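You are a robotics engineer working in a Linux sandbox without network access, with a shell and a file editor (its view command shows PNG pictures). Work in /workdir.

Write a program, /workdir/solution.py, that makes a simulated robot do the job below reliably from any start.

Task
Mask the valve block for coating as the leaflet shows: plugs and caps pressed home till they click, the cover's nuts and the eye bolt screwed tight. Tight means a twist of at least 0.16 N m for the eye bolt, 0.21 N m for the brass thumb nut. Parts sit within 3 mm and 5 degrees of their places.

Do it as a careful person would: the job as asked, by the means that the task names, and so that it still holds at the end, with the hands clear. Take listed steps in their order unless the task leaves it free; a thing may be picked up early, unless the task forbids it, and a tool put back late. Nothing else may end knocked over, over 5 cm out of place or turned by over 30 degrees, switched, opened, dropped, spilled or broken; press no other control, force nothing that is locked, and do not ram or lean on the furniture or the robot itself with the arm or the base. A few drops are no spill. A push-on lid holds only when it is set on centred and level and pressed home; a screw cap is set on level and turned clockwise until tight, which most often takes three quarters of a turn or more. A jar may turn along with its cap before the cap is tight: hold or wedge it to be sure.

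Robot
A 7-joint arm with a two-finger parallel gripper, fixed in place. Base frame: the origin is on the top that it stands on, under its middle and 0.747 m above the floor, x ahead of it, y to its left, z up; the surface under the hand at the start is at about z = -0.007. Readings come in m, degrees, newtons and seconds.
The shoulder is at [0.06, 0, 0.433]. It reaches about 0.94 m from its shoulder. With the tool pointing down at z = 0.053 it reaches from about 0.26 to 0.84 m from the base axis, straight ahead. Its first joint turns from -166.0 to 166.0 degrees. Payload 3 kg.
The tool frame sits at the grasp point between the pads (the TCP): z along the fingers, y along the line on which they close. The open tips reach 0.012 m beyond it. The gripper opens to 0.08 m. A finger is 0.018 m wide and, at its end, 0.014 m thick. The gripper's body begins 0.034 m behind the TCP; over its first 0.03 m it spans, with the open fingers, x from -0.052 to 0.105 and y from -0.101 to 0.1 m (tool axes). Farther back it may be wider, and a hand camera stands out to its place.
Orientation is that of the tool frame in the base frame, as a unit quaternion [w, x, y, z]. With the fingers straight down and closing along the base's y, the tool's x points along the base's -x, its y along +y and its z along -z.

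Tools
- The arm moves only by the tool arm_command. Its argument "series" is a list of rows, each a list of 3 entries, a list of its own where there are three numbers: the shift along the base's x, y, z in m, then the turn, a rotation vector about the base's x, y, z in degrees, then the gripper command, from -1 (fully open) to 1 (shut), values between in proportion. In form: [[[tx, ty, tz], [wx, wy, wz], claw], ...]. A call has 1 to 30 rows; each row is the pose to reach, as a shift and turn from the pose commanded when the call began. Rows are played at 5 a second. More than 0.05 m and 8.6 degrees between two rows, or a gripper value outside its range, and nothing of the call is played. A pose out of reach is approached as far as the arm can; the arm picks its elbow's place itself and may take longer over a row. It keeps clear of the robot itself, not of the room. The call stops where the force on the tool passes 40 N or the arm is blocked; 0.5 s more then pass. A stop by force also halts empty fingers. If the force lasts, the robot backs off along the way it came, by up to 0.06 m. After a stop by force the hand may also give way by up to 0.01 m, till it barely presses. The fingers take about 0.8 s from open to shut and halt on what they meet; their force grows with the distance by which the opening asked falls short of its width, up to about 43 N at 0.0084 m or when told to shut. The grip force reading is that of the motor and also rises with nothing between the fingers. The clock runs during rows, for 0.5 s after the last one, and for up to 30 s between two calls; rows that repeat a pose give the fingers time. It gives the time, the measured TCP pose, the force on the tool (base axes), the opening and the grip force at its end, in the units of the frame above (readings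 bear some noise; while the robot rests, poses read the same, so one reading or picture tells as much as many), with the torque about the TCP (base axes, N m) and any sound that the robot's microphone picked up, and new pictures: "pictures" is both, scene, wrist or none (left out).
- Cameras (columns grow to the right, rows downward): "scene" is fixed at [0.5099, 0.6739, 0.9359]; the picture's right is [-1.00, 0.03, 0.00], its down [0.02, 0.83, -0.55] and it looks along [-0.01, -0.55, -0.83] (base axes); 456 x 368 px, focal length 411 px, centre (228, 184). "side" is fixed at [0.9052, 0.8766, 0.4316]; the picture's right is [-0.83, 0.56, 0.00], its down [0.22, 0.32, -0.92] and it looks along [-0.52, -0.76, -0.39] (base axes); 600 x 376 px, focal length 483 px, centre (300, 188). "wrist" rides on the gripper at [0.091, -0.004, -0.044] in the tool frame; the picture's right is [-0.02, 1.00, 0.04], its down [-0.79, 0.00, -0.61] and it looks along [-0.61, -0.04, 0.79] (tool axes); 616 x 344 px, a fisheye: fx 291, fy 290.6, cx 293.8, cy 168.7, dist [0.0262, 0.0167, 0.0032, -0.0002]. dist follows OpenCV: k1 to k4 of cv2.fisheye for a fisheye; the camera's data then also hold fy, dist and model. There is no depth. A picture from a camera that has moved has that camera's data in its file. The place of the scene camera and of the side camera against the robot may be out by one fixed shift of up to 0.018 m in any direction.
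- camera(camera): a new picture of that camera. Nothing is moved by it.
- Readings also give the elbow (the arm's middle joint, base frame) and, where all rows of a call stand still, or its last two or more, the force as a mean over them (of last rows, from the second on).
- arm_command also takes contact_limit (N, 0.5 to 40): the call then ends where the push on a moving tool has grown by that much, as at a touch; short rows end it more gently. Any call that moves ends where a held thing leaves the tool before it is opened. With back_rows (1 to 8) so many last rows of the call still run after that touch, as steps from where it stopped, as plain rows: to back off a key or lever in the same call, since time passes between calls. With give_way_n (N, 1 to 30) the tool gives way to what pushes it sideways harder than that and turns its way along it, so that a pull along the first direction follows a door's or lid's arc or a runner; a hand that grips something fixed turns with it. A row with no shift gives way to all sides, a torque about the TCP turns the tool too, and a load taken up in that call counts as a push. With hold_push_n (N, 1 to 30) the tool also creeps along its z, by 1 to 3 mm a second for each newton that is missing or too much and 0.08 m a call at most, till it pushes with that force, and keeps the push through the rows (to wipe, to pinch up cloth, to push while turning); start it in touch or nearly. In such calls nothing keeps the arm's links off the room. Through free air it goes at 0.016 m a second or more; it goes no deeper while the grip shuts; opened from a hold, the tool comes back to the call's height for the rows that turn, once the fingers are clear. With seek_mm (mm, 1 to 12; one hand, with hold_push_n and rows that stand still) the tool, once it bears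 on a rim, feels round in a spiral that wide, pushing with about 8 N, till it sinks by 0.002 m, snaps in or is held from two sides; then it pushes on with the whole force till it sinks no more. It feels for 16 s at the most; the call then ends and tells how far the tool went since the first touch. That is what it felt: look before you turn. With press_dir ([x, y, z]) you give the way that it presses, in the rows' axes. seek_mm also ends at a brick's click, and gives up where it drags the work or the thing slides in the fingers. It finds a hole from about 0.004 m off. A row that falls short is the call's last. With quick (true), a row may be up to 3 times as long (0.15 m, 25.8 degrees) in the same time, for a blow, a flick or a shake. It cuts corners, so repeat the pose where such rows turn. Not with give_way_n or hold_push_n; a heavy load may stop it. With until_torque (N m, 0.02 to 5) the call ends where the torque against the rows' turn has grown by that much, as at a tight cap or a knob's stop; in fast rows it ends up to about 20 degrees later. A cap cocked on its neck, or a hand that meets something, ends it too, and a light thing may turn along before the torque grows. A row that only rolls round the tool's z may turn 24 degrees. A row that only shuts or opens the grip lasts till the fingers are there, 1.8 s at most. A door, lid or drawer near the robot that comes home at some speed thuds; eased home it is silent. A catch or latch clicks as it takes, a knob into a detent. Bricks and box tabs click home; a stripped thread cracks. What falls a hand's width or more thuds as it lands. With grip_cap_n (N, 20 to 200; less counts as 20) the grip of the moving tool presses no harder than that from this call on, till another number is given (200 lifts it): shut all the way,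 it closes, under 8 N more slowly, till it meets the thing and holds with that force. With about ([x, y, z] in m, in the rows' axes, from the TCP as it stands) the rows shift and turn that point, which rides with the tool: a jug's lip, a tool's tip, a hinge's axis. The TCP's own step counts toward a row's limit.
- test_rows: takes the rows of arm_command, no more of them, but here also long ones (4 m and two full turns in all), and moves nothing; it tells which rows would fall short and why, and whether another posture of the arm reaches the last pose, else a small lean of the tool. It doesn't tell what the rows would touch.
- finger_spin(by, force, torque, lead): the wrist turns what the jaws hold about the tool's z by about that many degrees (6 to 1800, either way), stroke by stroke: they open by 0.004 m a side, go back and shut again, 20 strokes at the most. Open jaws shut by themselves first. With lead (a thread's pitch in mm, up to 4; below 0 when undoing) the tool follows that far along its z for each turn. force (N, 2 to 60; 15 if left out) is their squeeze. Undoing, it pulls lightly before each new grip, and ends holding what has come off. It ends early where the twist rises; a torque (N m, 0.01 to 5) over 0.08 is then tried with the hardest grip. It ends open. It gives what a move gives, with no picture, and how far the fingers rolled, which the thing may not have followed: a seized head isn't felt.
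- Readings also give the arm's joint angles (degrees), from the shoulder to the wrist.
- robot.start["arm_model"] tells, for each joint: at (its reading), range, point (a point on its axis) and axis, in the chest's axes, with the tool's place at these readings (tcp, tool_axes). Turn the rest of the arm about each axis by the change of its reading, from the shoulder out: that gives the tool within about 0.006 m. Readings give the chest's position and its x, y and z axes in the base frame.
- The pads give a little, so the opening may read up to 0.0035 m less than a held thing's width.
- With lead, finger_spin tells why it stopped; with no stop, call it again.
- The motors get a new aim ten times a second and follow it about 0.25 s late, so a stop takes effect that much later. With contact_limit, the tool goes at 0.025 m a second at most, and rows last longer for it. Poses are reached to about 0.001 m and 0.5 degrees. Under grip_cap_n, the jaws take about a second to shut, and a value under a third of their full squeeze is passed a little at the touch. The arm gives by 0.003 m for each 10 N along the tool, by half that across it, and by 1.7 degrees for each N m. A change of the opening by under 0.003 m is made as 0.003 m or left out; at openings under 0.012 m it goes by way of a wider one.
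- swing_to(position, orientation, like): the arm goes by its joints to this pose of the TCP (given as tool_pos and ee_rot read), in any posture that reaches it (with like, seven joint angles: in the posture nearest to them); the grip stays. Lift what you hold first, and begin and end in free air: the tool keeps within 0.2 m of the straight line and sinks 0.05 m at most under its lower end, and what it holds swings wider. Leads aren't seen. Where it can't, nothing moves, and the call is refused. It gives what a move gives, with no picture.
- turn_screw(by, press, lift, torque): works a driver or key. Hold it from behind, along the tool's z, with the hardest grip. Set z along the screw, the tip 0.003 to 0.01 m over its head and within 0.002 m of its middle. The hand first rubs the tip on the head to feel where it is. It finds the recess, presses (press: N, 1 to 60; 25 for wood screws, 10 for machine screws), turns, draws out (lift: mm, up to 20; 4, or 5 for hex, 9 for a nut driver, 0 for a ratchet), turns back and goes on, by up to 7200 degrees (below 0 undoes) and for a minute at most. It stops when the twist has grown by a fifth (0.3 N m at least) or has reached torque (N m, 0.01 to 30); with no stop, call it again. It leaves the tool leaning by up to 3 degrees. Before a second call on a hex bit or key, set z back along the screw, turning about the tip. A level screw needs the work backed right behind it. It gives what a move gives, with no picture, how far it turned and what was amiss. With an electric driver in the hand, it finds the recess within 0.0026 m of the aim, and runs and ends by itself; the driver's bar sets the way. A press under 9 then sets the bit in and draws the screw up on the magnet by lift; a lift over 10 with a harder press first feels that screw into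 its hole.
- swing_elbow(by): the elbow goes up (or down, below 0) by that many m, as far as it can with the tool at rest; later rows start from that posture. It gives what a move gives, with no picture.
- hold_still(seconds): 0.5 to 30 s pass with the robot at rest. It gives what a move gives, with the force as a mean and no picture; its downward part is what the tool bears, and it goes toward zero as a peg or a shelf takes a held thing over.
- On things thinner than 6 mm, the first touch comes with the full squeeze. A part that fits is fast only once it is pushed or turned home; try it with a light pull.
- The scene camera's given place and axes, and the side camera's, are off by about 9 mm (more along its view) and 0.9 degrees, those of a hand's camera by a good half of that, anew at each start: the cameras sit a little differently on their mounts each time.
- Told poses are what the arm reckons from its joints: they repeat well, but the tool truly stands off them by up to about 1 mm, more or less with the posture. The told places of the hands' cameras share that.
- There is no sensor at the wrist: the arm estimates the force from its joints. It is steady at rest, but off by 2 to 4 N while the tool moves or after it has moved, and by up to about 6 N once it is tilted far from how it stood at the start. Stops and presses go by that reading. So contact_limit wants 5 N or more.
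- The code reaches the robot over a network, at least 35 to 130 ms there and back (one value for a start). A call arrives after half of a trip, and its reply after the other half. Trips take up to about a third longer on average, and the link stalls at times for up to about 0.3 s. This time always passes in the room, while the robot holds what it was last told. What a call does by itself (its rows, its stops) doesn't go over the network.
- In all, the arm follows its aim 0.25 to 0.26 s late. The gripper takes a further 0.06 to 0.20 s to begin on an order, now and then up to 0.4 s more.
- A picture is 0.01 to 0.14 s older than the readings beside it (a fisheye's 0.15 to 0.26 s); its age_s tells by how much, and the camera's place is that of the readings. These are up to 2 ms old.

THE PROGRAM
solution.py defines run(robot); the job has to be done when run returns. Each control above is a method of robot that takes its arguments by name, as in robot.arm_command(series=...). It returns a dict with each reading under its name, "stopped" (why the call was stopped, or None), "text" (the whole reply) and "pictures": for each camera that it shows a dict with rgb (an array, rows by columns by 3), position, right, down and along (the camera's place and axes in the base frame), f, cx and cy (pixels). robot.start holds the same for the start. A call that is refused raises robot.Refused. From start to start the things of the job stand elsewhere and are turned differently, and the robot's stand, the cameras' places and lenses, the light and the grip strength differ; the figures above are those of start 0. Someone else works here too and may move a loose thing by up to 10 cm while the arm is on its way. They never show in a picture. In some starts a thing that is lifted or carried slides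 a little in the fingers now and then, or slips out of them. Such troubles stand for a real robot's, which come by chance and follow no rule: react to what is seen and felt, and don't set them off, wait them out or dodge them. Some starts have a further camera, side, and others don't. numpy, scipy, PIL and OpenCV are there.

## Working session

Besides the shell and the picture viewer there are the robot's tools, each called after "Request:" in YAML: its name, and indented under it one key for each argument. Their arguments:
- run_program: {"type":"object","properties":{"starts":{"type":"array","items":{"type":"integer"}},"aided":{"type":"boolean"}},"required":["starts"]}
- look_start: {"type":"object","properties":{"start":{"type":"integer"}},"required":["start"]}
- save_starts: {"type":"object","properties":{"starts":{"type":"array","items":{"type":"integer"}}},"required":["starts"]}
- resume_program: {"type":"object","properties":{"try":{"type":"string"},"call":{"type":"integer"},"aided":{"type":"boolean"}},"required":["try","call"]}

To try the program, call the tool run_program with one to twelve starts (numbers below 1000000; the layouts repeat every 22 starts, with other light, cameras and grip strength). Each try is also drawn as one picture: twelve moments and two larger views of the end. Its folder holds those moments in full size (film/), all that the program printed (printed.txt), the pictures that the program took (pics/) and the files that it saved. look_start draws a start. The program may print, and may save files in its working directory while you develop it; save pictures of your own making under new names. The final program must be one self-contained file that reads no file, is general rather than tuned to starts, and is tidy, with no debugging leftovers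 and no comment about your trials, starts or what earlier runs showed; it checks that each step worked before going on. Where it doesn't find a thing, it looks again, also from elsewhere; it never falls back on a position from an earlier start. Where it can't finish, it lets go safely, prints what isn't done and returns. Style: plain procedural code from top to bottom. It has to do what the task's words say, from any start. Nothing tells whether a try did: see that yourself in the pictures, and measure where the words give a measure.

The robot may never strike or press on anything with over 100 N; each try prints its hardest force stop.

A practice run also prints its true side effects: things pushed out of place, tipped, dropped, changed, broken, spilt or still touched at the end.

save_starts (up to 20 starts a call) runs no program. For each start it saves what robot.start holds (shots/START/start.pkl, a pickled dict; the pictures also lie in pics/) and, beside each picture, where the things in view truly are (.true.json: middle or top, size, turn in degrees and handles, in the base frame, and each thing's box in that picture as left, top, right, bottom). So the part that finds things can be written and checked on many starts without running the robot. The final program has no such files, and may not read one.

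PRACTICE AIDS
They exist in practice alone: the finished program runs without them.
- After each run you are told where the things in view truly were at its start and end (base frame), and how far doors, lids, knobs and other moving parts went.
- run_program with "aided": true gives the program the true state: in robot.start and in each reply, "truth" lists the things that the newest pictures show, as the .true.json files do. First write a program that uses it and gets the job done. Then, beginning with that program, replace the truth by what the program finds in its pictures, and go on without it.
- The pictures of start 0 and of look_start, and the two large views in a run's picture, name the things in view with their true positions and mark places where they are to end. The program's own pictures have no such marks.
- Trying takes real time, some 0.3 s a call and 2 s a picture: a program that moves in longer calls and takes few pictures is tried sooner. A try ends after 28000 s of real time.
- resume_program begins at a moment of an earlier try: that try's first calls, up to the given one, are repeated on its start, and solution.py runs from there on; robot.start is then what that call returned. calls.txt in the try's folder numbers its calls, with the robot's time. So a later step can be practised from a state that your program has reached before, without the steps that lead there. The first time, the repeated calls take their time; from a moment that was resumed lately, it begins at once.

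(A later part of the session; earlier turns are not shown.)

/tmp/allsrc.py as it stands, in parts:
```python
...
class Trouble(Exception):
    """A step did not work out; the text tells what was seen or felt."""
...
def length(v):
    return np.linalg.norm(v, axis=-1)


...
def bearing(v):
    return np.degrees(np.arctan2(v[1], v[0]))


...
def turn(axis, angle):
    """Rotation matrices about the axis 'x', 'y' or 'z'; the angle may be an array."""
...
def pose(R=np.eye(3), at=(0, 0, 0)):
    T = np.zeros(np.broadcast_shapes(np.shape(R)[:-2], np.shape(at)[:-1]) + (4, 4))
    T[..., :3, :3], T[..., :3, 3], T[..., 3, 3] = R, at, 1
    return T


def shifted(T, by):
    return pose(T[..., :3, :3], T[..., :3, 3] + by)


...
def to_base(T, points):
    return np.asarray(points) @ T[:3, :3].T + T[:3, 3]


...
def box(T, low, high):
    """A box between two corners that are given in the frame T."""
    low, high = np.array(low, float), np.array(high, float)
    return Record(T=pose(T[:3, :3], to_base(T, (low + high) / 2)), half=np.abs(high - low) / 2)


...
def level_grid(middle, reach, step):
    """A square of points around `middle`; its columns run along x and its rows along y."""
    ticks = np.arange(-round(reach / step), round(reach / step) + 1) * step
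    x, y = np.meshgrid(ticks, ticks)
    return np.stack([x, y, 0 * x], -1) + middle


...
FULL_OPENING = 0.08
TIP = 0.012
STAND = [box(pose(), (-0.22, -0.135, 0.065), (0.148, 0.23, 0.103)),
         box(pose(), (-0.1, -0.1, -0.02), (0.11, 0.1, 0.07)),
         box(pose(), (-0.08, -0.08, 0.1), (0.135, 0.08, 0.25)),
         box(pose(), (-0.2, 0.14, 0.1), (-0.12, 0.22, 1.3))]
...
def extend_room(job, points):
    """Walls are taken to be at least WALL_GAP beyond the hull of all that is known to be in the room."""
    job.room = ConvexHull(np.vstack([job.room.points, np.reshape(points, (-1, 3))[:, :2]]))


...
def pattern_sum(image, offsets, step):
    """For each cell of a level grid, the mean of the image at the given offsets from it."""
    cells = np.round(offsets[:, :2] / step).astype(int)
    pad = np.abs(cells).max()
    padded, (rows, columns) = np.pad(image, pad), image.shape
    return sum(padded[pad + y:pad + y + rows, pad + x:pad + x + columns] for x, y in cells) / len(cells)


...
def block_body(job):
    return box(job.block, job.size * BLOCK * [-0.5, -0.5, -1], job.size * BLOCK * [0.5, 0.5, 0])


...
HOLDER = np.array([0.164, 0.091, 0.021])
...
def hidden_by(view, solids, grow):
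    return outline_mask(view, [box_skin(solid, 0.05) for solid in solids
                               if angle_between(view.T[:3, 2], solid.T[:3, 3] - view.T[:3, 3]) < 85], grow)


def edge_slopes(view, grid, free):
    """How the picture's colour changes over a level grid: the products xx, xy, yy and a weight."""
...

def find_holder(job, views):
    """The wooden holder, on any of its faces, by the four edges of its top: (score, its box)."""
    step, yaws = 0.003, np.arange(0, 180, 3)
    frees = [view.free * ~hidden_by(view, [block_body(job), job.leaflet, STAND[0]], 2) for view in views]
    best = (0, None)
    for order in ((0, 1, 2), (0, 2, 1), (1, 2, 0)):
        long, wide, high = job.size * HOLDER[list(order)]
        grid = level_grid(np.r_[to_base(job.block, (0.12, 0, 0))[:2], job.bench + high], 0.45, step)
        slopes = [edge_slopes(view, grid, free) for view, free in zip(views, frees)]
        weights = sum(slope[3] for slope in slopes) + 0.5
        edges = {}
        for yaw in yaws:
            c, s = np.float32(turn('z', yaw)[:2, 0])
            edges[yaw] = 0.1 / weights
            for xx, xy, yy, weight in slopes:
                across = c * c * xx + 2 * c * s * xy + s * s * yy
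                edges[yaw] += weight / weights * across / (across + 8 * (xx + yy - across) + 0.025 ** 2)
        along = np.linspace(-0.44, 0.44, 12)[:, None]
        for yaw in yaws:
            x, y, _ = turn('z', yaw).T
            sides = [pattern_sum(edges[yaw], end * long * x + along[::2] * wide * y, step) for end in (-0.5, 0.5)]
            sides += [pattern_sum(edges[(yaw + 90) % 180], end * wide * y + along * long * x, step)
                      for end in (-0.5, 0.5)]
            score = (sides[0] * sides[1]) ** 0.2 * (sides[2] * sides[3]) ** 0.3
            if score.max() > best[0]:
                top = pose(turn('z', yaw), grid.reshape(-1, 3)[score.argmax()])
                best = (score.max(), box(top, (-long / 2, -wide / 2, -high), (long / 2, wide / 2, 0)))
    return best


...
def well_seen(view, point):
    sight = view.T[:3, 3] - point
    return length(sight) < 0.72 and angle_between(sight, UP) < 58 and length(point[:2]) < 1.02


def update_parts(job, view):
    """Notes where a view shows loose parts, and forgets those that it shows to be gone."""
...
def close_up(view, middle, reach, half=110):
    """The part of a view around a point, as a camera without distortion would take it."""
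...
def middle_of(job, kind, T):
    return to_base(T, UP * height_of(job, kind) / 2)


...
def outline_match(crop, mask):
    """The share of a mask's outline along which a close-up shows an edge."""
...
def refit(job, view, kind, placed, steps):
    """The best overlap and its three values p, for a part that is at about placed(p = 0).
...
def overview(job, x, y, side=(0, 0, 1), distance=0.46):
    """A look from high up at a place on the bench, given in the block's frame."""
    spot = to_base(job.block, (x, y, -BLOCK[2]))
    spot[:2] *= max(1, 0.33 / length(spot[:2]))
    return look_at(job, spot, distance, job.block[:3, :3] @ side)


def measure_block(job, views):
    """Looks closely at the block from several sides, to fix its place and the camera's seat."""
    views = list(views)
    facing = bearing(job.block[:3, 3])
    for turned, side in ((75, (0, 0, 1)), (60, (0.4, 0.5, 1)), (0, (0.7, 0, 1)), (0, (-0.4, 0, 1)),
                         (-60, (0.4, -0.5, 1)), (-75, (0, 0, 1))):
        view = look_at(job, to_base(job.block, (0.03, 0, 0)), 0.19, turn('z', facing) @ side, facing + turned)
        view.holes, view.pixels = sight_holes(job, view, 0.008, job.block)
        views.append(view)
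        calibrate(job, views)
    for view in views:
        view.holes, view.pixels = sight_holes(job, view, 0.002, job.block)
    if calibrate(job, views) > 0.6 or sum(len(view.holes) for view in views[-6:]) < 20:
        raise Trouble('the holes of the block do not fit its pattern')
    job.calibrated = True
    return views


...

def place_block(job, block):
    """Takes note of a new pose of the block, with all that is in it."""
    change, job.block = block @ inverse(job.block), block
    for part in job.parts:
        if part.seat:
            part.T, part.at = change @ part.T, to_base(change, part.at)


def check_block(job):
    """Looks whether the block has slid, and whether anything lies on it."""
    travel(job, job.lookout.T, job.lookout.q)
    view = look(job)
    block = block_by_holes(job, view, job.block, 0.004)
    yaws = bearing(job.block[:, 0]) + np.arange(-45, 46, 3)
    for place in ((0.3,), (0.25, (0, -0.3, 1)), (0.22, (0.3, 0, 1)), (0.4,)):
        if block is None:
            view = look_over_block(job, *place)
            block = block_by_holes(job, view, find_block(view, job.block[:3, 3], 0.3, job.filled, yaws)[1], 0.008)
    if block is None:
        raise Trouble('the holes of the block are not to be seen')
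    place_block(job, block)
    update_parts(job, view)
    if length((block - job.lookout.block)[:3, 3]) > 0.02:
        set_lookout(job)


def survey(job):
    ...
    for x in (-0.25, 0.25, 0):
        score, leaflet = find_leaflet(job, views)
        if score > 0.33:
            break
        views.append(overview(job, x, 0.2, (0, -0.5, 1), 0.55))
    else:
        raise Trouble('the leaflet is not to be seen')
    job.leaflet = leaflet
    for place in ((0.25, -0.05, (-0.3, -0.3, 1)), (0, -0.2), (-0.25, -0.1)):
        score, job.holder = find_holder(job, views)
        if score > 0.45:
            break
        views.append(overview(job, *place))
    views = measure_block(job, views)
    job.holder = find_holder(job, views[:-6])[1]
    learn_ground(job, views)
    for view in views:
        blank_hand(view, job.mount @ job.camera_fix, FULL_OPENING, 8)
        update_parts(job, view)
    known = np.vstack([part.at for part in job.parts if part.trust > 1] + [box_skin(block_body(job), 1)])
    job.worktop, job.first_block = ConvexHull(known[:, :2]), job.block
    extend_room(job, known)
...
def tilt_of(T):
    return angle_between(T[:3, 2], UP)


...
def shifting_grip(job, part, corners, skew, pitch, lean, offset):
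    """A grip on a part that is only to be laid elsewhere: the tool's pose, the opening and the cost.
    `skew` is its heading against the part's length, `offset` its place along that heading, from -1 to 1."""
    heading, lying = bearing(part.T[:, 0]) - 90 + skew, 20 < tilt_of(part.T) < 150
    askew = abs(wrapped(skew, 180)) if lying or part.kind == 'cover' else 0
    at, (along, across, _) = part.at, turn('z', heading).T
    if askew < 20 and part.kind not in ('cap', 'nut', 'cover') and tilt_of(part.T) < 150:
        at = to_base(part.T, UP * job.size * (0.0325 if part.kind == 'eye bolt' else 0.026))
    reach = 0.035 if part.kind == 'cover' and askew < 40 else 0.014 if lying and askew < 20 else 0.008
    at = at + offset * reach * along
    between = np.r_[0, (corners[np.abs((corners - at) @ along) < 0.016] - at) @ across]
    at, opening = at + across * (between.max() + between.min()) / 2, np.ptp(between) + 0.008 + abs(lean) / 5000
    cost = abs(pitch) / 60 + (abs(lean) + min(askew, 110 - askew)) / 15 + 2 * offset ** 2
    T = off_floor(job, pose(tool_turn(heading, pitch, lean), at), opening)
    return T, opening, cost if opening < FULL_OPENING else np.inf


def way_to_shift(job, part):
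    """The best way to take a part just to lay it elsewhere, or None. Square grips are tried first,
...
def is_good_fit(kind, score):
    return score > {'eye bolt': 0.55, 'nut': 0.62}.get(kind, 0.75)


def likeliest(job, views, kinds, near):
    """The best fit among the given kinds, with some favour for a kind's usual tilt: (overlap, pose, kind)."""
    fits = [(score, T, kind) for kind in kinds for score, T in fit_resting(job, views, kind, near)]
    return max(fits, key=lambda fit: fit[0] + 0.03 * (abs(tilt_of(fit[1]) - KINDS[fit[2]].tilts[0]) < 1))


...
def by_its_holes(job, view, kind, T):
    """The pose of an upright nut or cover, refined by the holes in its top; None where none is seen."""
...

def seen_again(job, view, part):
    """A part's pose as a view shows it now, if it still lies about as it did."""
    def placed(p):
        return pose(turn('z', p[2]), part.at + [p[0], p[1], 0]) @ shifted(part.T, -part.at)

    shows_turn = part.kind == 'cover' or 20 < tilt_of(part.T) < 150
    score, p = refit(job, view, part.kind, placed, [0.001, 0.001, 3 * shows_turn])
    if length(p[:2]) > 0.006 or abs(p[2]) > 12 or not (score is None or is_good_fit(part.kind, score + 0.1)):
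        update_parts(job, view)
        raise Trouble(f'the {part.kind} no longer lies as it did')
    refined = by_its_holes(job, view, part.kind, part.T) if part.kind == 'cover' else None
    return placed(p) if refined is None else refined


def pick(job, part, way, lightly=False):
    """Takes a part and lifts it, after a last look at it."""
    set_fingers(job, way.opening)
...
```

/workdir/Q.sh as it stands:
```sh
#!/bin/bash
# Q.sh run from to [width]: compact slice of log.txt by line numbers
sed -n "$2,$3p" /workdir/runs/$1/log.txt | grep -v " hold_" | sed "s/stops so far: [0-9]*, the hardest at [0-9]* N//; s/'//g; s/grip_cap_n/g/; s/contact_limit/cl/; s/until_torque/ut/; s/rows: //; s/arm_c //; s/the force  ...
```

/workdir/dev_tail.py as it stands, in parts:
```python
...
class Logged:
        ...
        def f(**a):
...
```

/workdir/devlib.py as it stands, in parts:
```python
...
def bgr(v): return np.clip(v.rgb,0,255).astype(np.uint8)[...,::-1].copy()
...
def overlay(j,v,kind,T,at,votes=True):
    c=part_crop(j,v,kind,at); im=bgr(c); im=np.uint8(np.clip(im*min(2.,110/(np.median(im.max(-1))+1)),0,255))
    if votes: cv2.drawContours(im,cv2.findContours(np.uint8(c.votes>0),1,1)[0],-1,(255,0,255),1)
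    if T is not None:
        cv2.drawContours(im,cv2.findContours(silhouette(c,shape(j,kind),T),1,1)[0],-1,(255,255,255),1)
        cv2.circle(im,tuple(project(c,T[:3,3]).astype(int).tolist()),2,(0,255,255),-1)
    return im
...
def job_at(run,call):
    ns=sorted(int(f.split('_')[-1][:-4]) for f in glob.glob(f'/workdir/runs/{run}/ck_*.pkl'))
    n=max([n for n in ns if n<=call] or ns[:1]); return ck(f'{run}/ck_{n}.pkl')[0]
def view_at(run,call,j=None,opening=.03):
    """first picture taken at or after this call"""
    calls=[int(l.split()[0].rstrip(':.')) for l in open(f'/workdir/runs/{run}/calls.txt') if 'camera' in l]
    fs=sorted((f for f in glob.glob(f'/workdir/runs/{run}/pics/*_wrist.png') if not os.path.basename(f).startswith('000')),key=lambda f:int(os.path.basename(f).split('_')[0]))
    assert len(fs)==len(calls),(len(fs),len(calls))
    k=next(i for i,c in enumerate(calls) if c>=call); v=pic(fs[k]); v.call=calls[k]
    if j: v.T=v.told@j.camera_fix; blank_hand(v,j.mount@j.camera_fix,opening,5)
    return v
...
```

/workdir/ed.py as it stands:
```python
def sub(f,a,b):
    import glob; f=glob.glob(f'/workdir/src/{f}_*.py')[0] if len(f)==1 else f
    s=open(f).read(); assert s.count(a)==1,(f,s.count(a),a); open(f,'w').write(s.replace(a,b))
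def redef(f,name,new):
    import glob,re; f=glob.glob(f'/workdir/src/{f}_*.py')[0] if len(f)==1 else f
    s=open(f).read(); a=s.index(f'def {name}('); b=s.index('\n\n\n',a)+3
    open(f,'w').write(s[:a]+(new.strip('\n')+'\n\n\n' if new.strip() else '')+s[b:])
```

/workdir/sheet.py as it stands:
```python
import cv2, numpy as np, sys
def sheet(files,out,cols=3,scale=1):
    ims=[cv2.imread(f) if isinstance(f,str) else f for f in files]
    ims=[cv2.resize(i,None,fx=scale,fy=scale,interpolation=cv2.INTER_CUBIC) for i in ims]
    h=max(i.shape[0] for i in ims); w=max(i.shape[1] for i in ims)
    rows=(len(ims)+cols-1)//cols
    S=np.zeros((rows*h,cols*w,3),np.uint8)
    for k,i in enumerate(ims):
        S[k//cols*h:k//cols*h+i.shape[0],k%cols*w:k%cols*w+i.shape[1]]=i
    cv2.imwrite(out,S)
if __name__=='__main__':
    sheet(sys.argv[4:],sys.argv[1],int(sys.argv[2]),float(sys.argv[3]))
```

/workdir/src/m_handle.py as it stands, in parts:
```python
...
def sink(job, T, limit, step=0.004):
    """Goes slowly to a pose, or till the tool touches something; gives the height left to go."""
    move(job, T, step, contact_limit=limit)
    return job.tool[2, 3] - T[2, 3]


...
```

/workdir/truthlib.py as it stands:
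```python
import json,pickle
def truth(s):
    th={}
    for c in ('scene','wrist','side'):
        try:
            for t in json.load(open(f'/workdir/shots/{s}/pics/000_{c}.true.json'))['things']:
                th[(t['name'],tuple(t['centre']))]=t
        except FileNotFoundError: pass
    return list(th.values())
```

```bash
cd /workdir
cat > e_.py <<'E'
from ed import *
redef('g','find_holder','''
def holder_guesses(job, views, frees):
    """Yields places where four edges could be the top of the holder, on any of its faces: (score, box)."""
    step, yaws, along = 0.003, np.arange(0, 180, 3), np.linspace(-0.44, 0.44, 12)[:, None]
    for order in ((0, 1, 2), (0, 2, 1), (1, 2, 0)):
        long, wide, high = job.size * HOLDER[list(order)]
        grid = level_grid(np.r_[to_base(job.block, (0.12, 0, 0))[:2], job.bench + high], 0.45, step)
        slopes = [edge_slopes(view, grid, free) for view, free in zip(views, frees)]
        weights = sum(slope[3] for slope in slopes) + 0.5
        edges, scores = {}, []
        for yaw in yaws:
            c, s = np.float32(turn('z', yaw)[:2, 0])
            edges[yaw] = 0.1 / weights
            for xx, xy, yy, weight in slopes:
                across = c * c * xx + 2 * c * s * xy + s * s * yy
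                edges[yaw] += weight / weights * across / (across + 8 * (xx + yy - across) + 0.025 ** 2)
        for yaw in yaws:
            x, y, _ = turn('z', yaw).T
            ends = [pattern_sum(edges[yaw], k * long * x + along[::2] * wide * y, step) for k in (-0.5, 0.5)]
            sides = [pattern_sum(edges[(yaw + 90) % 180], k * wide * y + along * long * x, step) for k in (-0.5, 0.5)]
            scores.append(np.prod(ends, 0) ** 0.2 * np.prod(sides, 0) ** 0.3)
        scores = np.array(scores)
        for _ in range(4):
            k, row, column = np.unravel_index(scores.argmax(), scores.shape)
            top = pose(turn('z', yaws[k]), grid[row, column])
            yield scores.max(), box(top, (-long / 2, -wide / 2, -high), (long / 2, wide / 2, 0))
            scores[:, length(grid - top[:3, 3]) < 0.03] = 0


def holder_in_view(job, view, holder):
    """How well a view shows the place of a box, and how much of its outline is an edge there; both from 0 to 1."""
    if not well_seen(view, holder.T[:3, 3]):
        return 0, 0
    crop = close_up(view, holder.T[:3, 3], 0.125)
    crop.free &= ~hidden_by(crop, [block_body(job), job.leaflet, STAND[0]], 2)
    mask = hidden_by(crop, [holder], 0)
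    return crop.free[mask].mean() ** 2, outline_match(crop, mask)


def find_holder(job, views):
    """The wooden holder, by the edges of its top and by its whole outline: (score, its box)."""
    frees = [view.free * ~hidden_by(view, [block_body(job), job.leaflet, STAND[0]], 2) for view in views]
    found = []
    for score, holder in holder_guesses(job, views, frees):
        shown, match = np.transpose([holder_in_view(job, view, holder) for view in views])
        found.append((score * (shown @ match) / (shown.sum() + 0.5), holder))
    return max(found, key=lambda pair: pair[0])
''')
E
python e_.py; cat > t24.py <<'E'
from devlib import *
data=pickle.load(open('surveys.pkl','rb'))
for s,run in sorted(data.items(),key=lambda x:x[0]%22):
    if len(sys.argv)>1 and s%2!=int(sys.argv[1]): continue
    j=job_at(run,0)
    allc=[int(l.split()[0].rstrip(':.')) for l in open(f'runs/{run}/calls.txt') if 'camera' in l]
    vs=[v for v in (view_at(run,c,j,.08) for c in allc[1:10]) if v.T[2,3]>.33][:6]
    sc,h=find_holder(j,vs)
    cks=sorted(int(f.split('_')[-1][:-4]) for f in glob.glob(f'runs/{run}/ck_*.pkl'))
    out=[]
    for c in cks[:6]:
        v=view_at(run,max(a for a in allc if a<=c),j,.0)
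        out.append('%.1f/%.2f'%holder_in_view(j,v,h))
    print(s%22,round(sc,2),round(length(h.T[:3,3]-j.holder.T[:3,3]),3),*out,flush=True)
E
python t24.py 0 > /tmp/a0 & python t24.py 1 > /tmp/a1; wait; cat /tmp/a0 /tmp/a1
```

```text
0 0.58 0.0 0.5/0.57 0.5/0.57 0.5/0.60 0.5/0.62 0.5/0.59 0.5/0.61
2 0.46 0.004 0.7/0.71 0.7/0.69 0.7/0.66 0.7/0.69 0.7/0.70 0.7/0.69
4 0.65 0.0 0.8/0.82 0.8/0.81 0.8/0.80 0.8/0.80 0.8/0.80 0.8/0.82
6 0.62 0.0 1.0/0.73 1.0/0.75 1.0/0.73 1.0/0.73 0.9/0.70 1.0/0.74
8 0.56 0.0 0.9/0.74 0.9/0.73 0.9/0.72 0.9/0.71 0.9/0.71 0.9/0.71
10 0.54 0.0 0.5/0.69 0.5/0.70 0.5/0.70 0.5/0.71 0.5/0.68 0.6/0.69
12 0.52 0.0 0.3/0.67 0.3/0.68 0.3/0.67 0.3/0.66 0.3/0.68 0.3/0.67
14 0.59 0.0 0.0/0.16 0.1/0.77 0.1/0.52 0.0/0.00 0.0/0.00 0.0/0.40
16 0.35 0.285 0.6/0.32 0.6/0.19
18 0.55 0.0 0.0/0.00 0.0/0.00 0.0/0.00 0.0/0.00 0.0/0.00 0.0/0.33
20 0.38 0.0 0.0/0.66 0.0/0.00 0.0/0.00 0.0/0.00 0.0/0.00 0.0/0.00
1 0.58 0.0 0.0/0.00 0.0/0.24 0.2/0.68 0.0/0.00 0.0/0.00 0.0/0.00
3 0.58 0.0 0.8/0.76 0.8/0.72 0.8/0.74 0.8/0.55 0.8/0.54 0.8/0.52
5 0.4 0.0 0.0/0.00 0.0/0.40 0.0/0.00 0.0/0.00 0.0/0.00 0.0/0.00
7 0.51 0.0 0.0/0.00 0.0/0.00 0.1/0.63 0.0/0.00 0.0/0.00 0.0/0.00
9 0.63 0.0 0.1/0.59 0.1/0.58 0.1/0.61 0.1/0.57 0.1/0.59 0.1/0.60
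11 0.62 0.0 0.9/0.78 0.9/0.79 0.8/0.80 0.9/0.80 0.9/0.77 0.8/0.82
13 0.62 0.0 0.0/0.00 0.0/0.00 1.0/0.76 0.0/0.00 0.0/0.00 0.0/0.00
15 0.57 0.0 1.0/0.57 0.0/0.00 0.3/0.82 0.0/0.48 0.0/0.00 0.1/0.78
17 0.55 0.003 0.3/0.31 0.0/0.46 0.0/0.00 0.0/0.00 0.0/0.00 0.0/0.51
19 0.58 0.0 0.0/0.00 0.3/0.71 0.0/0.36 0.0/0.38 0.0/0.00 0.1/0.58
21 0.58 0.0 0.0/0.55 0.0/0.00 0.2/0.73 0.0/0.00 0.0/0.71 0.0/0.00
```

```bash
cd /workdir && bash Q.sh 046_start122 783 880 170; echo; bash Q.sh 046_start113 545 572 150
```

```text
# block_by_holes 3 [-.21  .04] -.03
# checkpoint 766
# ===== cover 766 1188.8 01:40
767 1192.5 swing {q: [18 57 5 80 -24 26 -140] dq: 2 err: .5} [.7818 .2859 .1417] F [-1.9 1.6 -1.2] M .1 o .0 35.0 
# likeliest 1 cover .98 tilt 0 [.846 .282 .004]
# by_its_holes [-.1  0. ]
# way_to_shift
770 1195.4 {g: 200 (2 [0 0 0] .0 -.31)} [.7817 .2858 .1418] F [-1.9 1.6 -1.2] M .09 o .0529 .0 
771 1197.9 swing {q: [13 81 12 52 16 22 -69] dq: 0 err: .5} [.8456 .2826 .0604] F [-.9 2.7 .7] M -.02 o .0529 .1 
# refit .88 [ 5.  10.   .2]
# TROUBLE in pick the cover no longer lies as it did
774 1200.5 {(4 [.0 .0 45.4] .0 -.31)} [.8462 .2813 .1054] F [-1.1 2.8 -2.2] M .04 o .0529 .0 
775 1203.0 swing {q: [20 29 4 117 -17 52 -24] dq: 0 err: .8} [.5604 .1887 .1791] F [-.6 -.9 -1.0] M .11 o .0529 .2 
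# block_by_holes 3 [ .11 -.27] .03
778 1207.8 swing {q: [18 58 5 80 -25 26 -139] dq: 3 err: .6} [.7838 .2877 .1377] F [-1.1 .5 -1.7] M .24 o .0529 .1 
# likeliest 1 cover .98 tilt 0 [.846 .282 .004]
# by_its_holes [-0.  -.1]
# way_to_shift
781 1210.7 {g: 200 (2 [0 0 0] .0 -.31)} [.7838 .2877 .1379] F [-1.0 .6 -1.7] M .24 o .0529 .1 
782 1214.3 swing {q: [16 67 6 68 2 24 -19] dq: 0 err: .4} [.814 .2853 .0999] F [1.0 .1 -1.1] M .21 o .0529 .0 
783 1218.0 swing {q: [16 77 4 57 33 21 101] dq: 3 err: .5} [.8384 .2663 .0599] F [.2 .2 -1.1] M .1 o .0529 .1 
# refit .97 [ .2  .8 -.1]
# by_its_holes [.1 .6]
786 1221.5 {cl: 10 (9 [.1 .6 -40.0] .0 -.31)} [.8384 .2667 .0206] F [-.8 -2.0 -.5] M .11 o .0529 .0 
787 1222.9 {g: 200 (2 [0 0 0] .0 1.0)} [.8396 .2676 .0239] F [-.9 3.4 4.5] M -.12 o .0 29.8 
788 1224.2 {(4 [.0 .0 40.0] .0 1.0)} [.8387 .2667 .06] F [-.1 1.2 -1.4] M -.08 o .0 30.0 
# TROUBLE in pick the cover is not between the fingers
789 1225.6 {(4 [.0 .0 45.4] .0 1.0)} [.8388 .2667 .1054] F [-1.8 .3 .5] M .04 o .0 30.2 
790 1227.3 swing {q: [11 55 1 67 22 53 99] dq: 0 err: .5} [.822 .2063 .2305] F [.9 -.2 -2.2] M .06 o .0 29.3 
793 1232.3 swing {q: [19 29 4 117 -18 52 -23] dq: 0 err: .9} [.5603 .1884 .1789] F [.3 -.1 -.7] M .25 o .0 29.7 
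# block_by_holes 3 [.13 .24] -.02
796 1237.1 swing {q: [17 60 6 74 -23 29 -142] dq: 3 err: .5} [.805 .2792 .1415] F [-1.7 -.1 -1.6] M .23 o .0 30.0 
# likeliest 1 cover .98 tilt 0 [.868 .275 .004]
# by_its_holes [ 0. -0.]
# way_to_shift
799 1240.4 {g: 200 (2 [0 0 0] .0 -.77)} [.8049 .2791 .1413] F [-1.5 -.1 -1.6] M .23 o .0706 .0 
800 1243.8 swing {q: [16 81 3 52 5 15 -33] dq: 0 err: .5} [.8628 .2537 .0618] F [-.7 .7 .0] M .02 o .0706 .1 
# refit .85 [ 9.6 10.7  .8]
# TROUBLE in pick the cover no longer lies as it did
803 1246.5 {(4 [.0 .0 43.5] .0 -.77)} [.8627 .2536 .1053] F [-.6 .3 -2.2] M .01 o .0706 .0 
804 1248.9 swing {q: [21 28 3 117 -17 52 -24] dq: 0 err: .5} [.5596 .1892 .1796] F [-.4 -.4 -1.4] M .12 o .0706 .0 
# block_by_holes 3 [ .03 -.15] .05
807 1253.9 swing {q: [21 61 0 74 -16 28 -146] dq: 1 err: .7} [.8054 .2799 .1373] F [-.2 .9 -1.0] M .14 o .0706 .0 
# likeliest 1 cover .98 tilt 0 [.868 .275 .004]
# by_its_holes [ 0. -0.]
# way_to_shift
810 1256.9 {g: 200 (2 [0 0 0] .0 -.43)} [.8054 .2798 .1374] F [-.1 .8 -1.1] M .15 o .0575 .1 
811 1259.6 swing {q: [21 80 -6 52 44 23 -75] dq: 0 err: .9} [.8568 .2402 .0604] F [-1.2 1.8 -.7] M .05 o .0575 .1 
# refit .88 [ 7.6 18.1  .2]
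# TROUBLE in pick the cover no longer lies as it did
814 1262.2 {(4 [.0 .0 44.9] .0 -.43)} [.8557 .2403 .105] F [-.4 1.2 -1.4] M .15 o .0575 .1 
815 1264.6 swing {q: [20 28 4 117 -17 52 -24] dq: 0 err: .6} [.5601 .1887 .179] F [-.8 -2.0 -2.5] M .15 o .0575 .0 
# block_by_holes 3 [.03 .16] -.02
818 1269.5 swing {q: [18 61 5 73 -22 29 -143] dq: 2 err: .7} [.8057 .2805 .1374] F [-3.3 -.6 -2.1] M .14 o .0575 .0 
# likeliest 1 cover .98 tilt 0 [.868 .275 .004]
# by_its_holes [0. 0.]
# way_to_shift
821 1272.2 {g: 200 (2 [0 0 0] .0 -.43)} [.8055 .2805 .1374] F [-3.2 -.5 -2.1] M .13 o .0575 .0 
822 1275.6 swing {q: [15 70 7 63 21 24 -35] dq: 1 err: .5} [.8349 .2793 .1036] F [.2 -1.4 -2.2] M .21 o .0575 .2 
823 1278.9 swing {q: [12 80 10 54 64 17 73] dq: 2 err: .7} [.857 .2405 .0608] F [-1.9 -.3 -2.0] M .07 o .0575 .0 
# refit .97 [ .8  .3 -.3]
# by_its_holes [.6 .4]
826 1282.4 {cl: 10 (9 [.6 .4 -40.0] .1 -.43)} [.8574 .2408 .0208] F [-.4 .6 -.6] M .17 o .0575 .1 
827 1284.0 {g: 200 (2 [0 0 0] .0 1.0)} [.8578 .242 .024] F [-4.2 5.0 6.5] M -.08 o .0 32.9 
828 1285.4 {(4 [.0 .0 40.0] .0 1.0)} [.8571 .2408 .0601] F [-2.4 -.5 -2.3] M .01 o .0 33.5 
# TROUBLE in pick the cover is not between the fingers
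829 1286.8 {(4 [.0 .0 45.3] .0 1.0)} [.8573 .2409 .106] F [.0 1.0 -1.4] M -.01 o .0 33.1 
830 1288.7 swing {q: [8 58 3 60 20 57 99] dq: 0 err: .7} [.84 .1797 .2305] F [-.7 1.7 -2.2] M .21 o .0 33.3 
833 1293.7 swing {q: [19 29 4 117 -18 52 -23] dq: 0 err: .5} [.5601 .1889 .1793] F [.0 -1.2 -.8] M .09 o .0 33.2 
# block_by_holes 3 [-.42 -.14] -.03
836 1298.6 swing {q: [16 64 6 66 -21 32 -146] dq: 2 err: .5} [.8256 .2736 .1413] F [-.5 -.8 -.2] M .16 o .0 33.2 
# likeliest 1 cover .98 tilt 0 [.889 .27 .004]
# by_its_holes [-.1 -.1]
# way_to_shift
# TROUBLE in draw_block the block cannot be drawn to a better place
839 1301.9 {(1 [.0 .0 2.0] .0 1.0)} [.8258 .2737 .1439] F [-.6 1.8 -2.7] M .29 o .0 32.8 
840 1305.6 swing {q: [20 29 4 117 -17 52 -24] dq: 0 err: .3} [.5598 .1891 .1794] F [-.9 .3 -.2] M .14 o .0 32.8 
# block_by_holes 3 [ .01 -.01] .04
843 1309.5 swing {q: [18 46 3 94 -11 40 -102] dq: 0 err: .8} [.7065 .24 .1521] F [-1.3 -.5 -.6] M .23 o .0 33.3 

554 912.7 swing {q: [-35 19 -4 164 5 36 -4] dq: 0 err: .5} [.1979 -.1154 .0999] F [-1.2 .2 2.6] M -.21 o .0 26.5 
555 916.5 swing {q: [-5 23 14 163 132 -19 37] dq: 1 err: .6} [.1996 -.0634 .1378] F [1.8 -.4 -.8] M -.24 o .0 26.1 
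556 917.6 swing {q: [-5 34 10 157 128 -14 38] dq: 1 err: .5} [.2 -.0631 .0874] F [.9 .1 .3] M -.1 o .0 26.3 
# likeliest 2 cap .91 tilt 90 [.16 -.08 -.001]
# mouth_darkness -.09 angle 36 call 558
# way_to_shift
559 929.6 {g: 200 (2 [0 0 0] .0 .39)} [.2 -.0632 .0877] F [.8 .0 .3] M -.09 o .0241 .1 
560 931.3 swing {q: [-8 28 12 154 128 -20 36] dq: 0 err: .4} [.2567 -.0818 .1182] F [.3 1.3 -.5] M -.13 o .0241 .1 
561 933.8 swing {q: [-4 20 5 156 55 15 16] dq: 1 err: .8} [.3826 -.0086 .1014] F [-.5 2.7 2.7] M .01 o .0241 .0 
562 936.4 swing {q: [-2 12 0 159 -22 50 0] dq: 1 err: .5} [.2827 -.0455 .144] F [1.4 -.2 .3] M .04 o .0241 .0 
563 937.8 swing {q: [-4 37 -8 161 -30 32 3] dq: 0 err: .2} [.1714 -.0742 .0475] F [.3 .6 -1.1] M -.04 o .0241 .0 
# refit .0 [0. 0. 0.]
# TROUBLE in pick the cap no longer lies as it did
566 940.7 {(5 [.0 .0 55.1] .0 .39)} [.1709 -.0742 .1024] F [.4 .1 -.9] M -.22 o .0241 .1 
567 942.2 swing {q: [-13 15 -2 144 -7 40 -9] dq: 1 err: 1.0} [.4307 -.1143 .1604] F [.2 1.6 -.5] M -.1 o .0241 .1 
# block_by_holes 3 [.1  .06] .04
570 945.4 swing {q: [-50 30 -3 143 -6 26 -6] dq: 0 err: .6} [.2768 -.2981 .0687] F [.3 .3 1.2] M .1 o .0241 .0 
# likeliest 1 nut .88 tilt 0 [.226 -.254 .0]
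573 949.8 swing {q: [-50 30 -3 148 -8 22 -95] dq: 0 err: .4} [.2528 -.2752 .0614] F [1.3 1.3 2.0] M -.1 o .0241 .0 
574 952.7 swing {q: [-50 29 -4 153 -9 17 -185] dq: 1 err: .5} [.23 -.2519 .0568] F [-.1 -1.3 2.2] M -.13 o .0241 .2 
# likeliest 2 nut .86 tilt 0 [.226 -.254 .0]
# by_its_holes [ .3 -.1]
577 957.5 swing {q: [-30 17 -3 144 -4 29 -96] dq: 1 err: .9} [.411 -.2399 .1542] F [.7 -1.1 1.0] M -.05 o .0241 .1 
```

```bash
cd /workdir && cat > t21.py <<'E'
from devlib import *
run='046_start122'
j=job_at(run,770)
ims=[];ims2=[]
for c,at in ((773,(.846,.282,.004)),(785,(.846,.282,.004)),(802,(.868,.275,.004)),(813,(.868,.275,.004))):
    v=view_at(run,c,j,.055); ims.append(bgr(v)); ims2.append(cv2.resize(overlay(j,v,'cover',None,np.array(at)),(308,308)))
cv2.imwrite('v/a.png',np.vstack([np.hstack(ims[:2]),np.hstack(ims[2:]),np.hstack(ims2)]))
E
python t21.py
```

```text
(no output)
```

View /workdir/v/a.png

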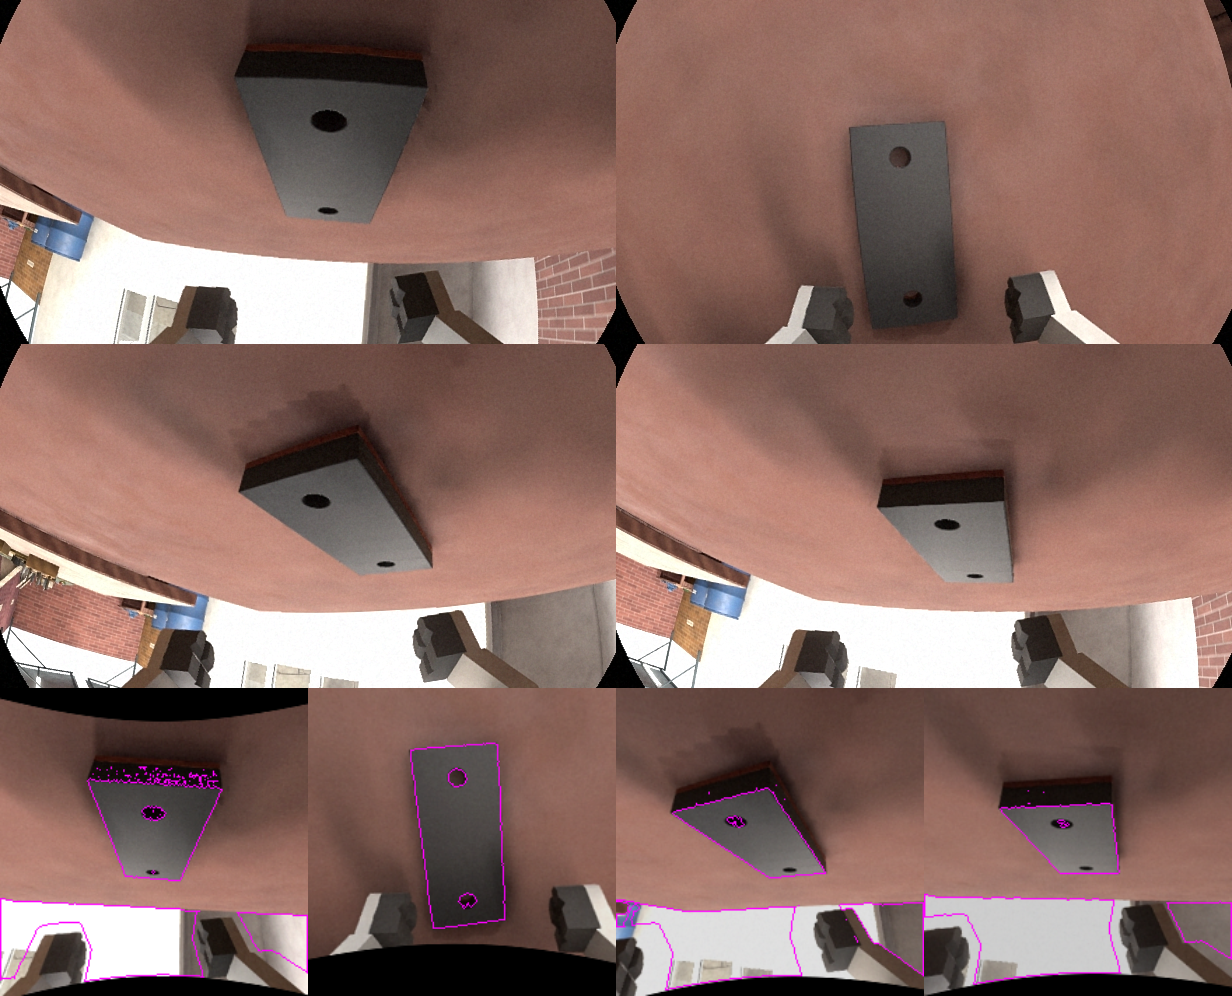

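```bash
cd /workdir && cat > e_.py <<'E'
from ed import *
redef('m','seen_again','''
def seen_again(job, view, part):
    """A part's pose as a view shows it now, if it still lies about as it did."""
    def placed(p):
        return pose(turn('z', p[2]), part.at + [p[0], p[1], 0]) @ shifted(part.T, -part.at)

    refined = by_its_holes(job, view, part.kind, part.T) if part.kind == 'cover' else None
    if refined is not None:
        return refined
    shows_turn = part.kind == 'cover' or 20 < tilt_of(part.T) < 150
    score, p = refit(job, view, part.kind, placed, [0.001, 0.001, 3 * shows_turn])
    if length(p[:2]) > 0.006 or abs(p[2]) > 12 or not (score is None or is_good_fit(part.kind, score + 0.1)):
        update_parts(job, view)
        raise Trouble(f'the {part.kind} no longer lies as it did')
    return placed(p)
''')
sub('k','''    return T, opening, cost if opening < FULL_OPENING else np.inf
''','''    pads = to_base(T, [[(x, y * np.ptp(between), TIP) for x in (-0.009, 0.009)] for y in (-0.5, 0.5)])
    both_hold = pads[..., 2].min(1).max() < part.at[2] + 0.001
    return T, opening, cost if opening < FULL_OPENING and both_hold else np.inf
''')
sub('j','''    for place in ((0.25, -0.05, (-0.3, -0.3, 1)), (0, -0.2), (-0.25, -0.1)):
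        score, job.holder = find_holder(job, views)
        if score > 0.45:
            break
        views.append(overview(job, *place))
''','''    locate_holder(job, views)
''')
sub('j','''def measure_block(''','''def locate_holder(job, views):
    """Finds the holder in the views, and adds further ones while it is in doubt."""
    for place in ((0.25, -0.05, (-0.3, -0.3, 1)), (0.4, -0.1, (-0.3, 0, 1)), (0, -0.2), (-0.25, -0.1)):
        score, job.holder = find_holder(job, views)
        if score > 0.3:
            break
        views.append(overview(job, *place))


def measure_block(''')
sub('j','''    place_block(job, block)
    update_parts(job, view)
''','''    place_block(job, block)
    shown, match = holder_in_view(job, view, job.holder)
    if shown > 0.4 and match < 0.35:
        locate_holder(job, [overview(job, *place) for place in ((0.33, 0.03), (0.25, -0.15), (0.1, -0.1))])
    update_parts(job, view)
''')
sub('j','"""Looks whether the block has slid, and whether anything lies on it."""','"""Looks whether the block or the holder has slid, and whether anything lies on the block."""')
E
python e_.py; cat > t21.py <<'E'
from devlib import *
run='046_start122'
j=job_at(run,770)
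p=[p for p in j.parts if p.kind=='cover'][0]
for c0,cs in ((769,(773,785)),(798,(802,813,825)),(838,())):
    v=view_at(run,c0,j,.0); sc,T,k=likeliest(j,[v],['cover'],p.at); p.T=by_its_holes(j,v,k,T); p.at=middle_of(j,k,p.T)
    for c in cs:
        r=by_its_holes(j,view_at(run,c,j,.055),k,p.T); print(c,r is not None and (r-p.T)[:3,3]*1000, r is not None and bearing(r[:,0])-bearing(p.T[:,0]))
    j.parts=[p]+[o for o in j.parts if o is not p]; extend_room(j,p.at)
    w=way_to_shift(j,p); print(p.at,bearing(p.T[:,1]),w and (w.T[:3,3],w.T[2,:3],w.q,w.cost,w.opening))
E
python t21.py
```

```text
773 [ 0.0528 -0.5671  0.    ] 0.0
785 [0.2904 0.5664 0.    ] 0.008742213352647354
[0.8458 0.2821 0.0041] 64.44099257690765 (array([0.8383, 0.2664, 0.0136]), array([ 0.7071,  0.    , -0.7071]), array([10.4762, 80.6514, 10.5421, 51.8733, 54.9095, 31.0581, 81.    ]), np.float64(3.437935919666777), np.float64(0.05051574904530484))
802 [-0.4712 -0.8688  0.    ] 0.1626420643379447
813 [-0.8052 -2.1039  0.    ] 0.11929669371835416
825 [0.8289 0.6209 0.    ] -0.060273669035865396
[0.8677 0.2747 0.0041] -108.77568311066 (array([0.8514, 0.2402, 0.0137]), array([-0.5  ,  0.   , -0.866]), array([ 11.3688,  79.5249,   9.0431,  55.2312,  17.0156,  19.8928, -45.    ]), np.float64(6.135041802400815), np.float64(0.06293722542960037))
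[0.8887 0.2695 0.0041] 78.12048126547947 None
```

```bash
cd /workdir; for s in 113 114; do echo == $s; grep -n "heard\|=====" runs/046_start$s/log.txt | sed "s/stops so far.*heard/heard/; s/'//g; s/contact_limit/cl/; s/rows: //; s/stopped in.*//; s/, / /g" | cut -c1-150 | sed -n '/===== cap/,/===== cover/p'; done
```

```text
== 113
533:   # ===== cap 543 898.7 01:38
703:700 1152.5 arm_c {cl: 20 (16 [0.0 0.0 -15.0] 0.0 1.0)} [0.4032 -0.101 0.0732] F [1.4 1.3 -1.1] M -0.06 o 0.0 24.0 heard: snap stops so far: 5 the 
710:   # ===== cap 705 1159.2 01:40
770:762 1247.3 arm_c {cl: 20 (16 [0.0 0.0 -15.0] 0.0 1.0)} [0.3163 -0.1066 0.0735] F [1.6 0.6 0.9] M 0.02 o 0.0 24.4 heard: snap stops so far: 5 the h
778:   # ===== cap 768 1257.0 01:41
874:855 1393.0 arm_c {cl: 28 (16 [0.0 0.0 -15.0] 0.0 1.0)} [0.4091 -0.2064 0.0733] F [-0.1 1.3 3.5] M -0.02 o 0.0 24.5 heard: snap stops so far: 5 the
882:   # ===== cap 861 1401.9 01:42
951:926 1498.3 arm_c {cl: 20 (16 [0.0 0.0 -15.0] 0.0 1.0)} [0.3229 -0.2121 0.0745] F [0.2 1.9 0.0] M 0.1 o 0.0 24.7 heard: snap stops so far: 5 the ha
959:   # ===== cover 932 1506.3 01:43
== 114
449:   # ===== cap 460 775.9 01:36
540:546 901.2 arm_c {cl: 20 (16 [0.0 0.0 -15.0] 0.0 1.0)} [0.3516 0.2408 0.071] F [-2.3 1.0 -0.6] M 0.14 o 0.0 25.6 heard: snap stops so far: 5 the ha
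547:   # ===== cap 551 907.6 01:38
595:595 1005.0 arm_c {(13 [50.0 0.0 0.0] 0.0 1.0)} [0.3744 0.2393 0.0564] F [-1.6 1.4 -1.3] M 0.08 o 0.0142 32.8 heard: pop stops so far: 6 the hardes
688:682 1144.8 arm_c {cl: 20 (16 [0.0 0.0 -15.0] 0.0 1.0)} [0.3173 0.184 0.0712] F [-2.6 0.3 -2.5] M 0.04 o 0.0 26.0 heard: snap stops so far: 6 the h
695:   # ===== cap 687 1151.3 01:40
795:780 1288.8 arm_c {cl: 28 (16 [0.0 0.0 -15.0] 0.0 1.0)} [0.4412 0.1709 0.0711] F [-3.7 -1.0 3.5] M 0.11 o 0.0 25.5 heard: snap stops so far: 6 the 
802:   # ===== cap 785 1293.8 01:42
865:845 1390.8 arm_c {cl: 28 (16 [0.0 0.0 -15.0] 0.0 1.0)} [0.3855 0.115 0.0711] F [-4.0 -0.5 8.5] M 0.05 o 0.0 25.9 heard: snap stops so far: 6 the h
873:   # ===== cover 851 1399.0 01:43
```

View /workdir/runs/046_start114/film.png

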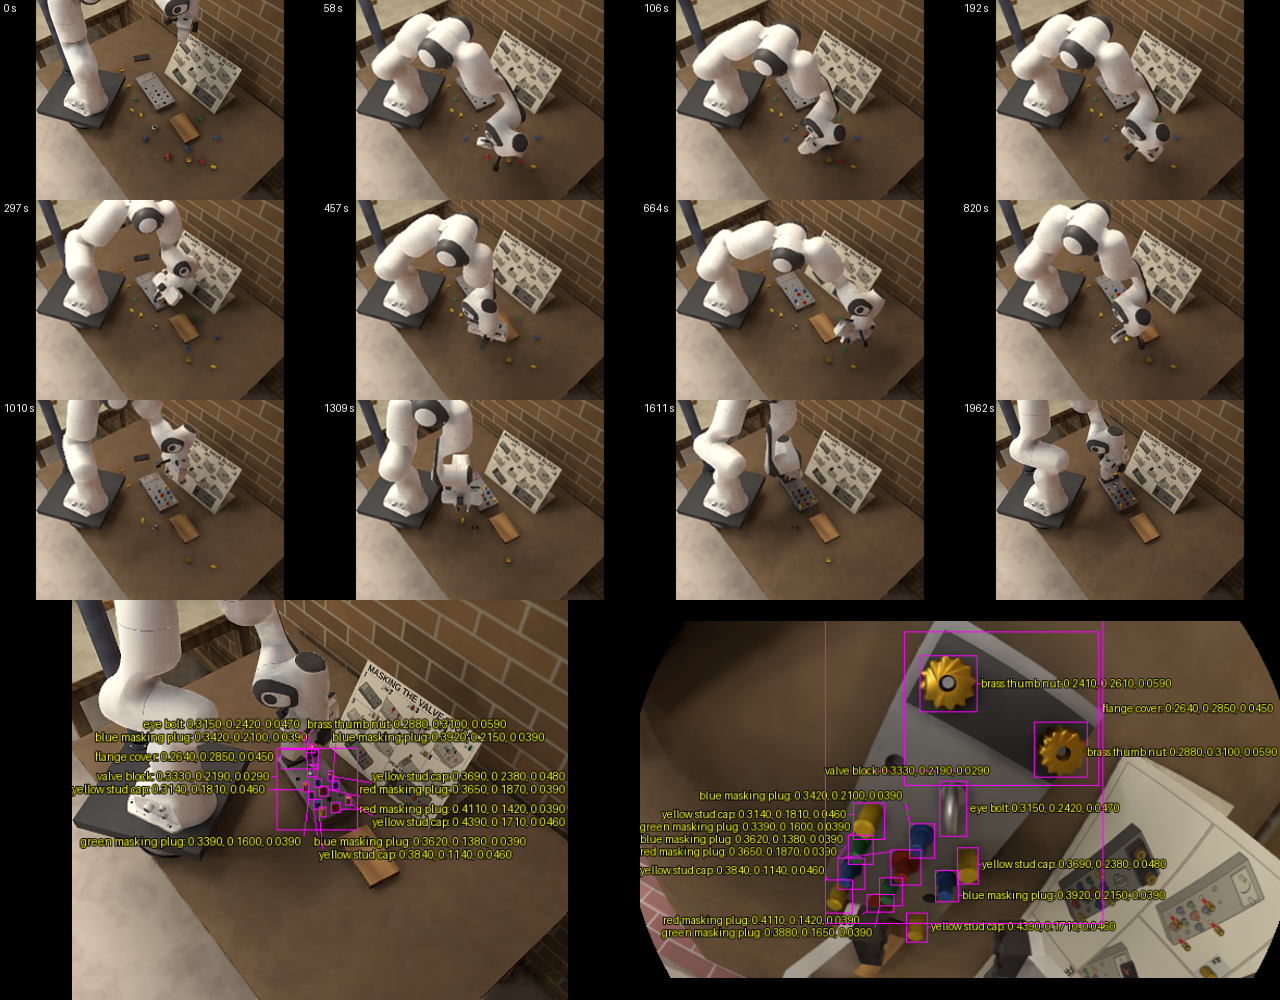

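```bash
cd /workdir; grep -oh "heard: [a-z ,]*" runs/04*/log.txt | sed 's/stops so far//; s/ stopped.*//' | sort | uniq -c; grep -n "heard: pop" runs/04*/log.txt | sed "s/stops so far.*//; s/'//g" | cut -c1-200
```

```text
      1 heard: pop 
    159 heard: snap
    118 heard: snap 
runs/046_start114/log.txt:595:595 1005.0 arm_c {rows: (13, [50.0, 0.0, 0.0], 0.0, 1.0)} [0.3744, 0.2393, 0.0564] F [-1.6, 1.4, -1.3] M 0.08 o 0.0142 32.8 heard: pop 
```

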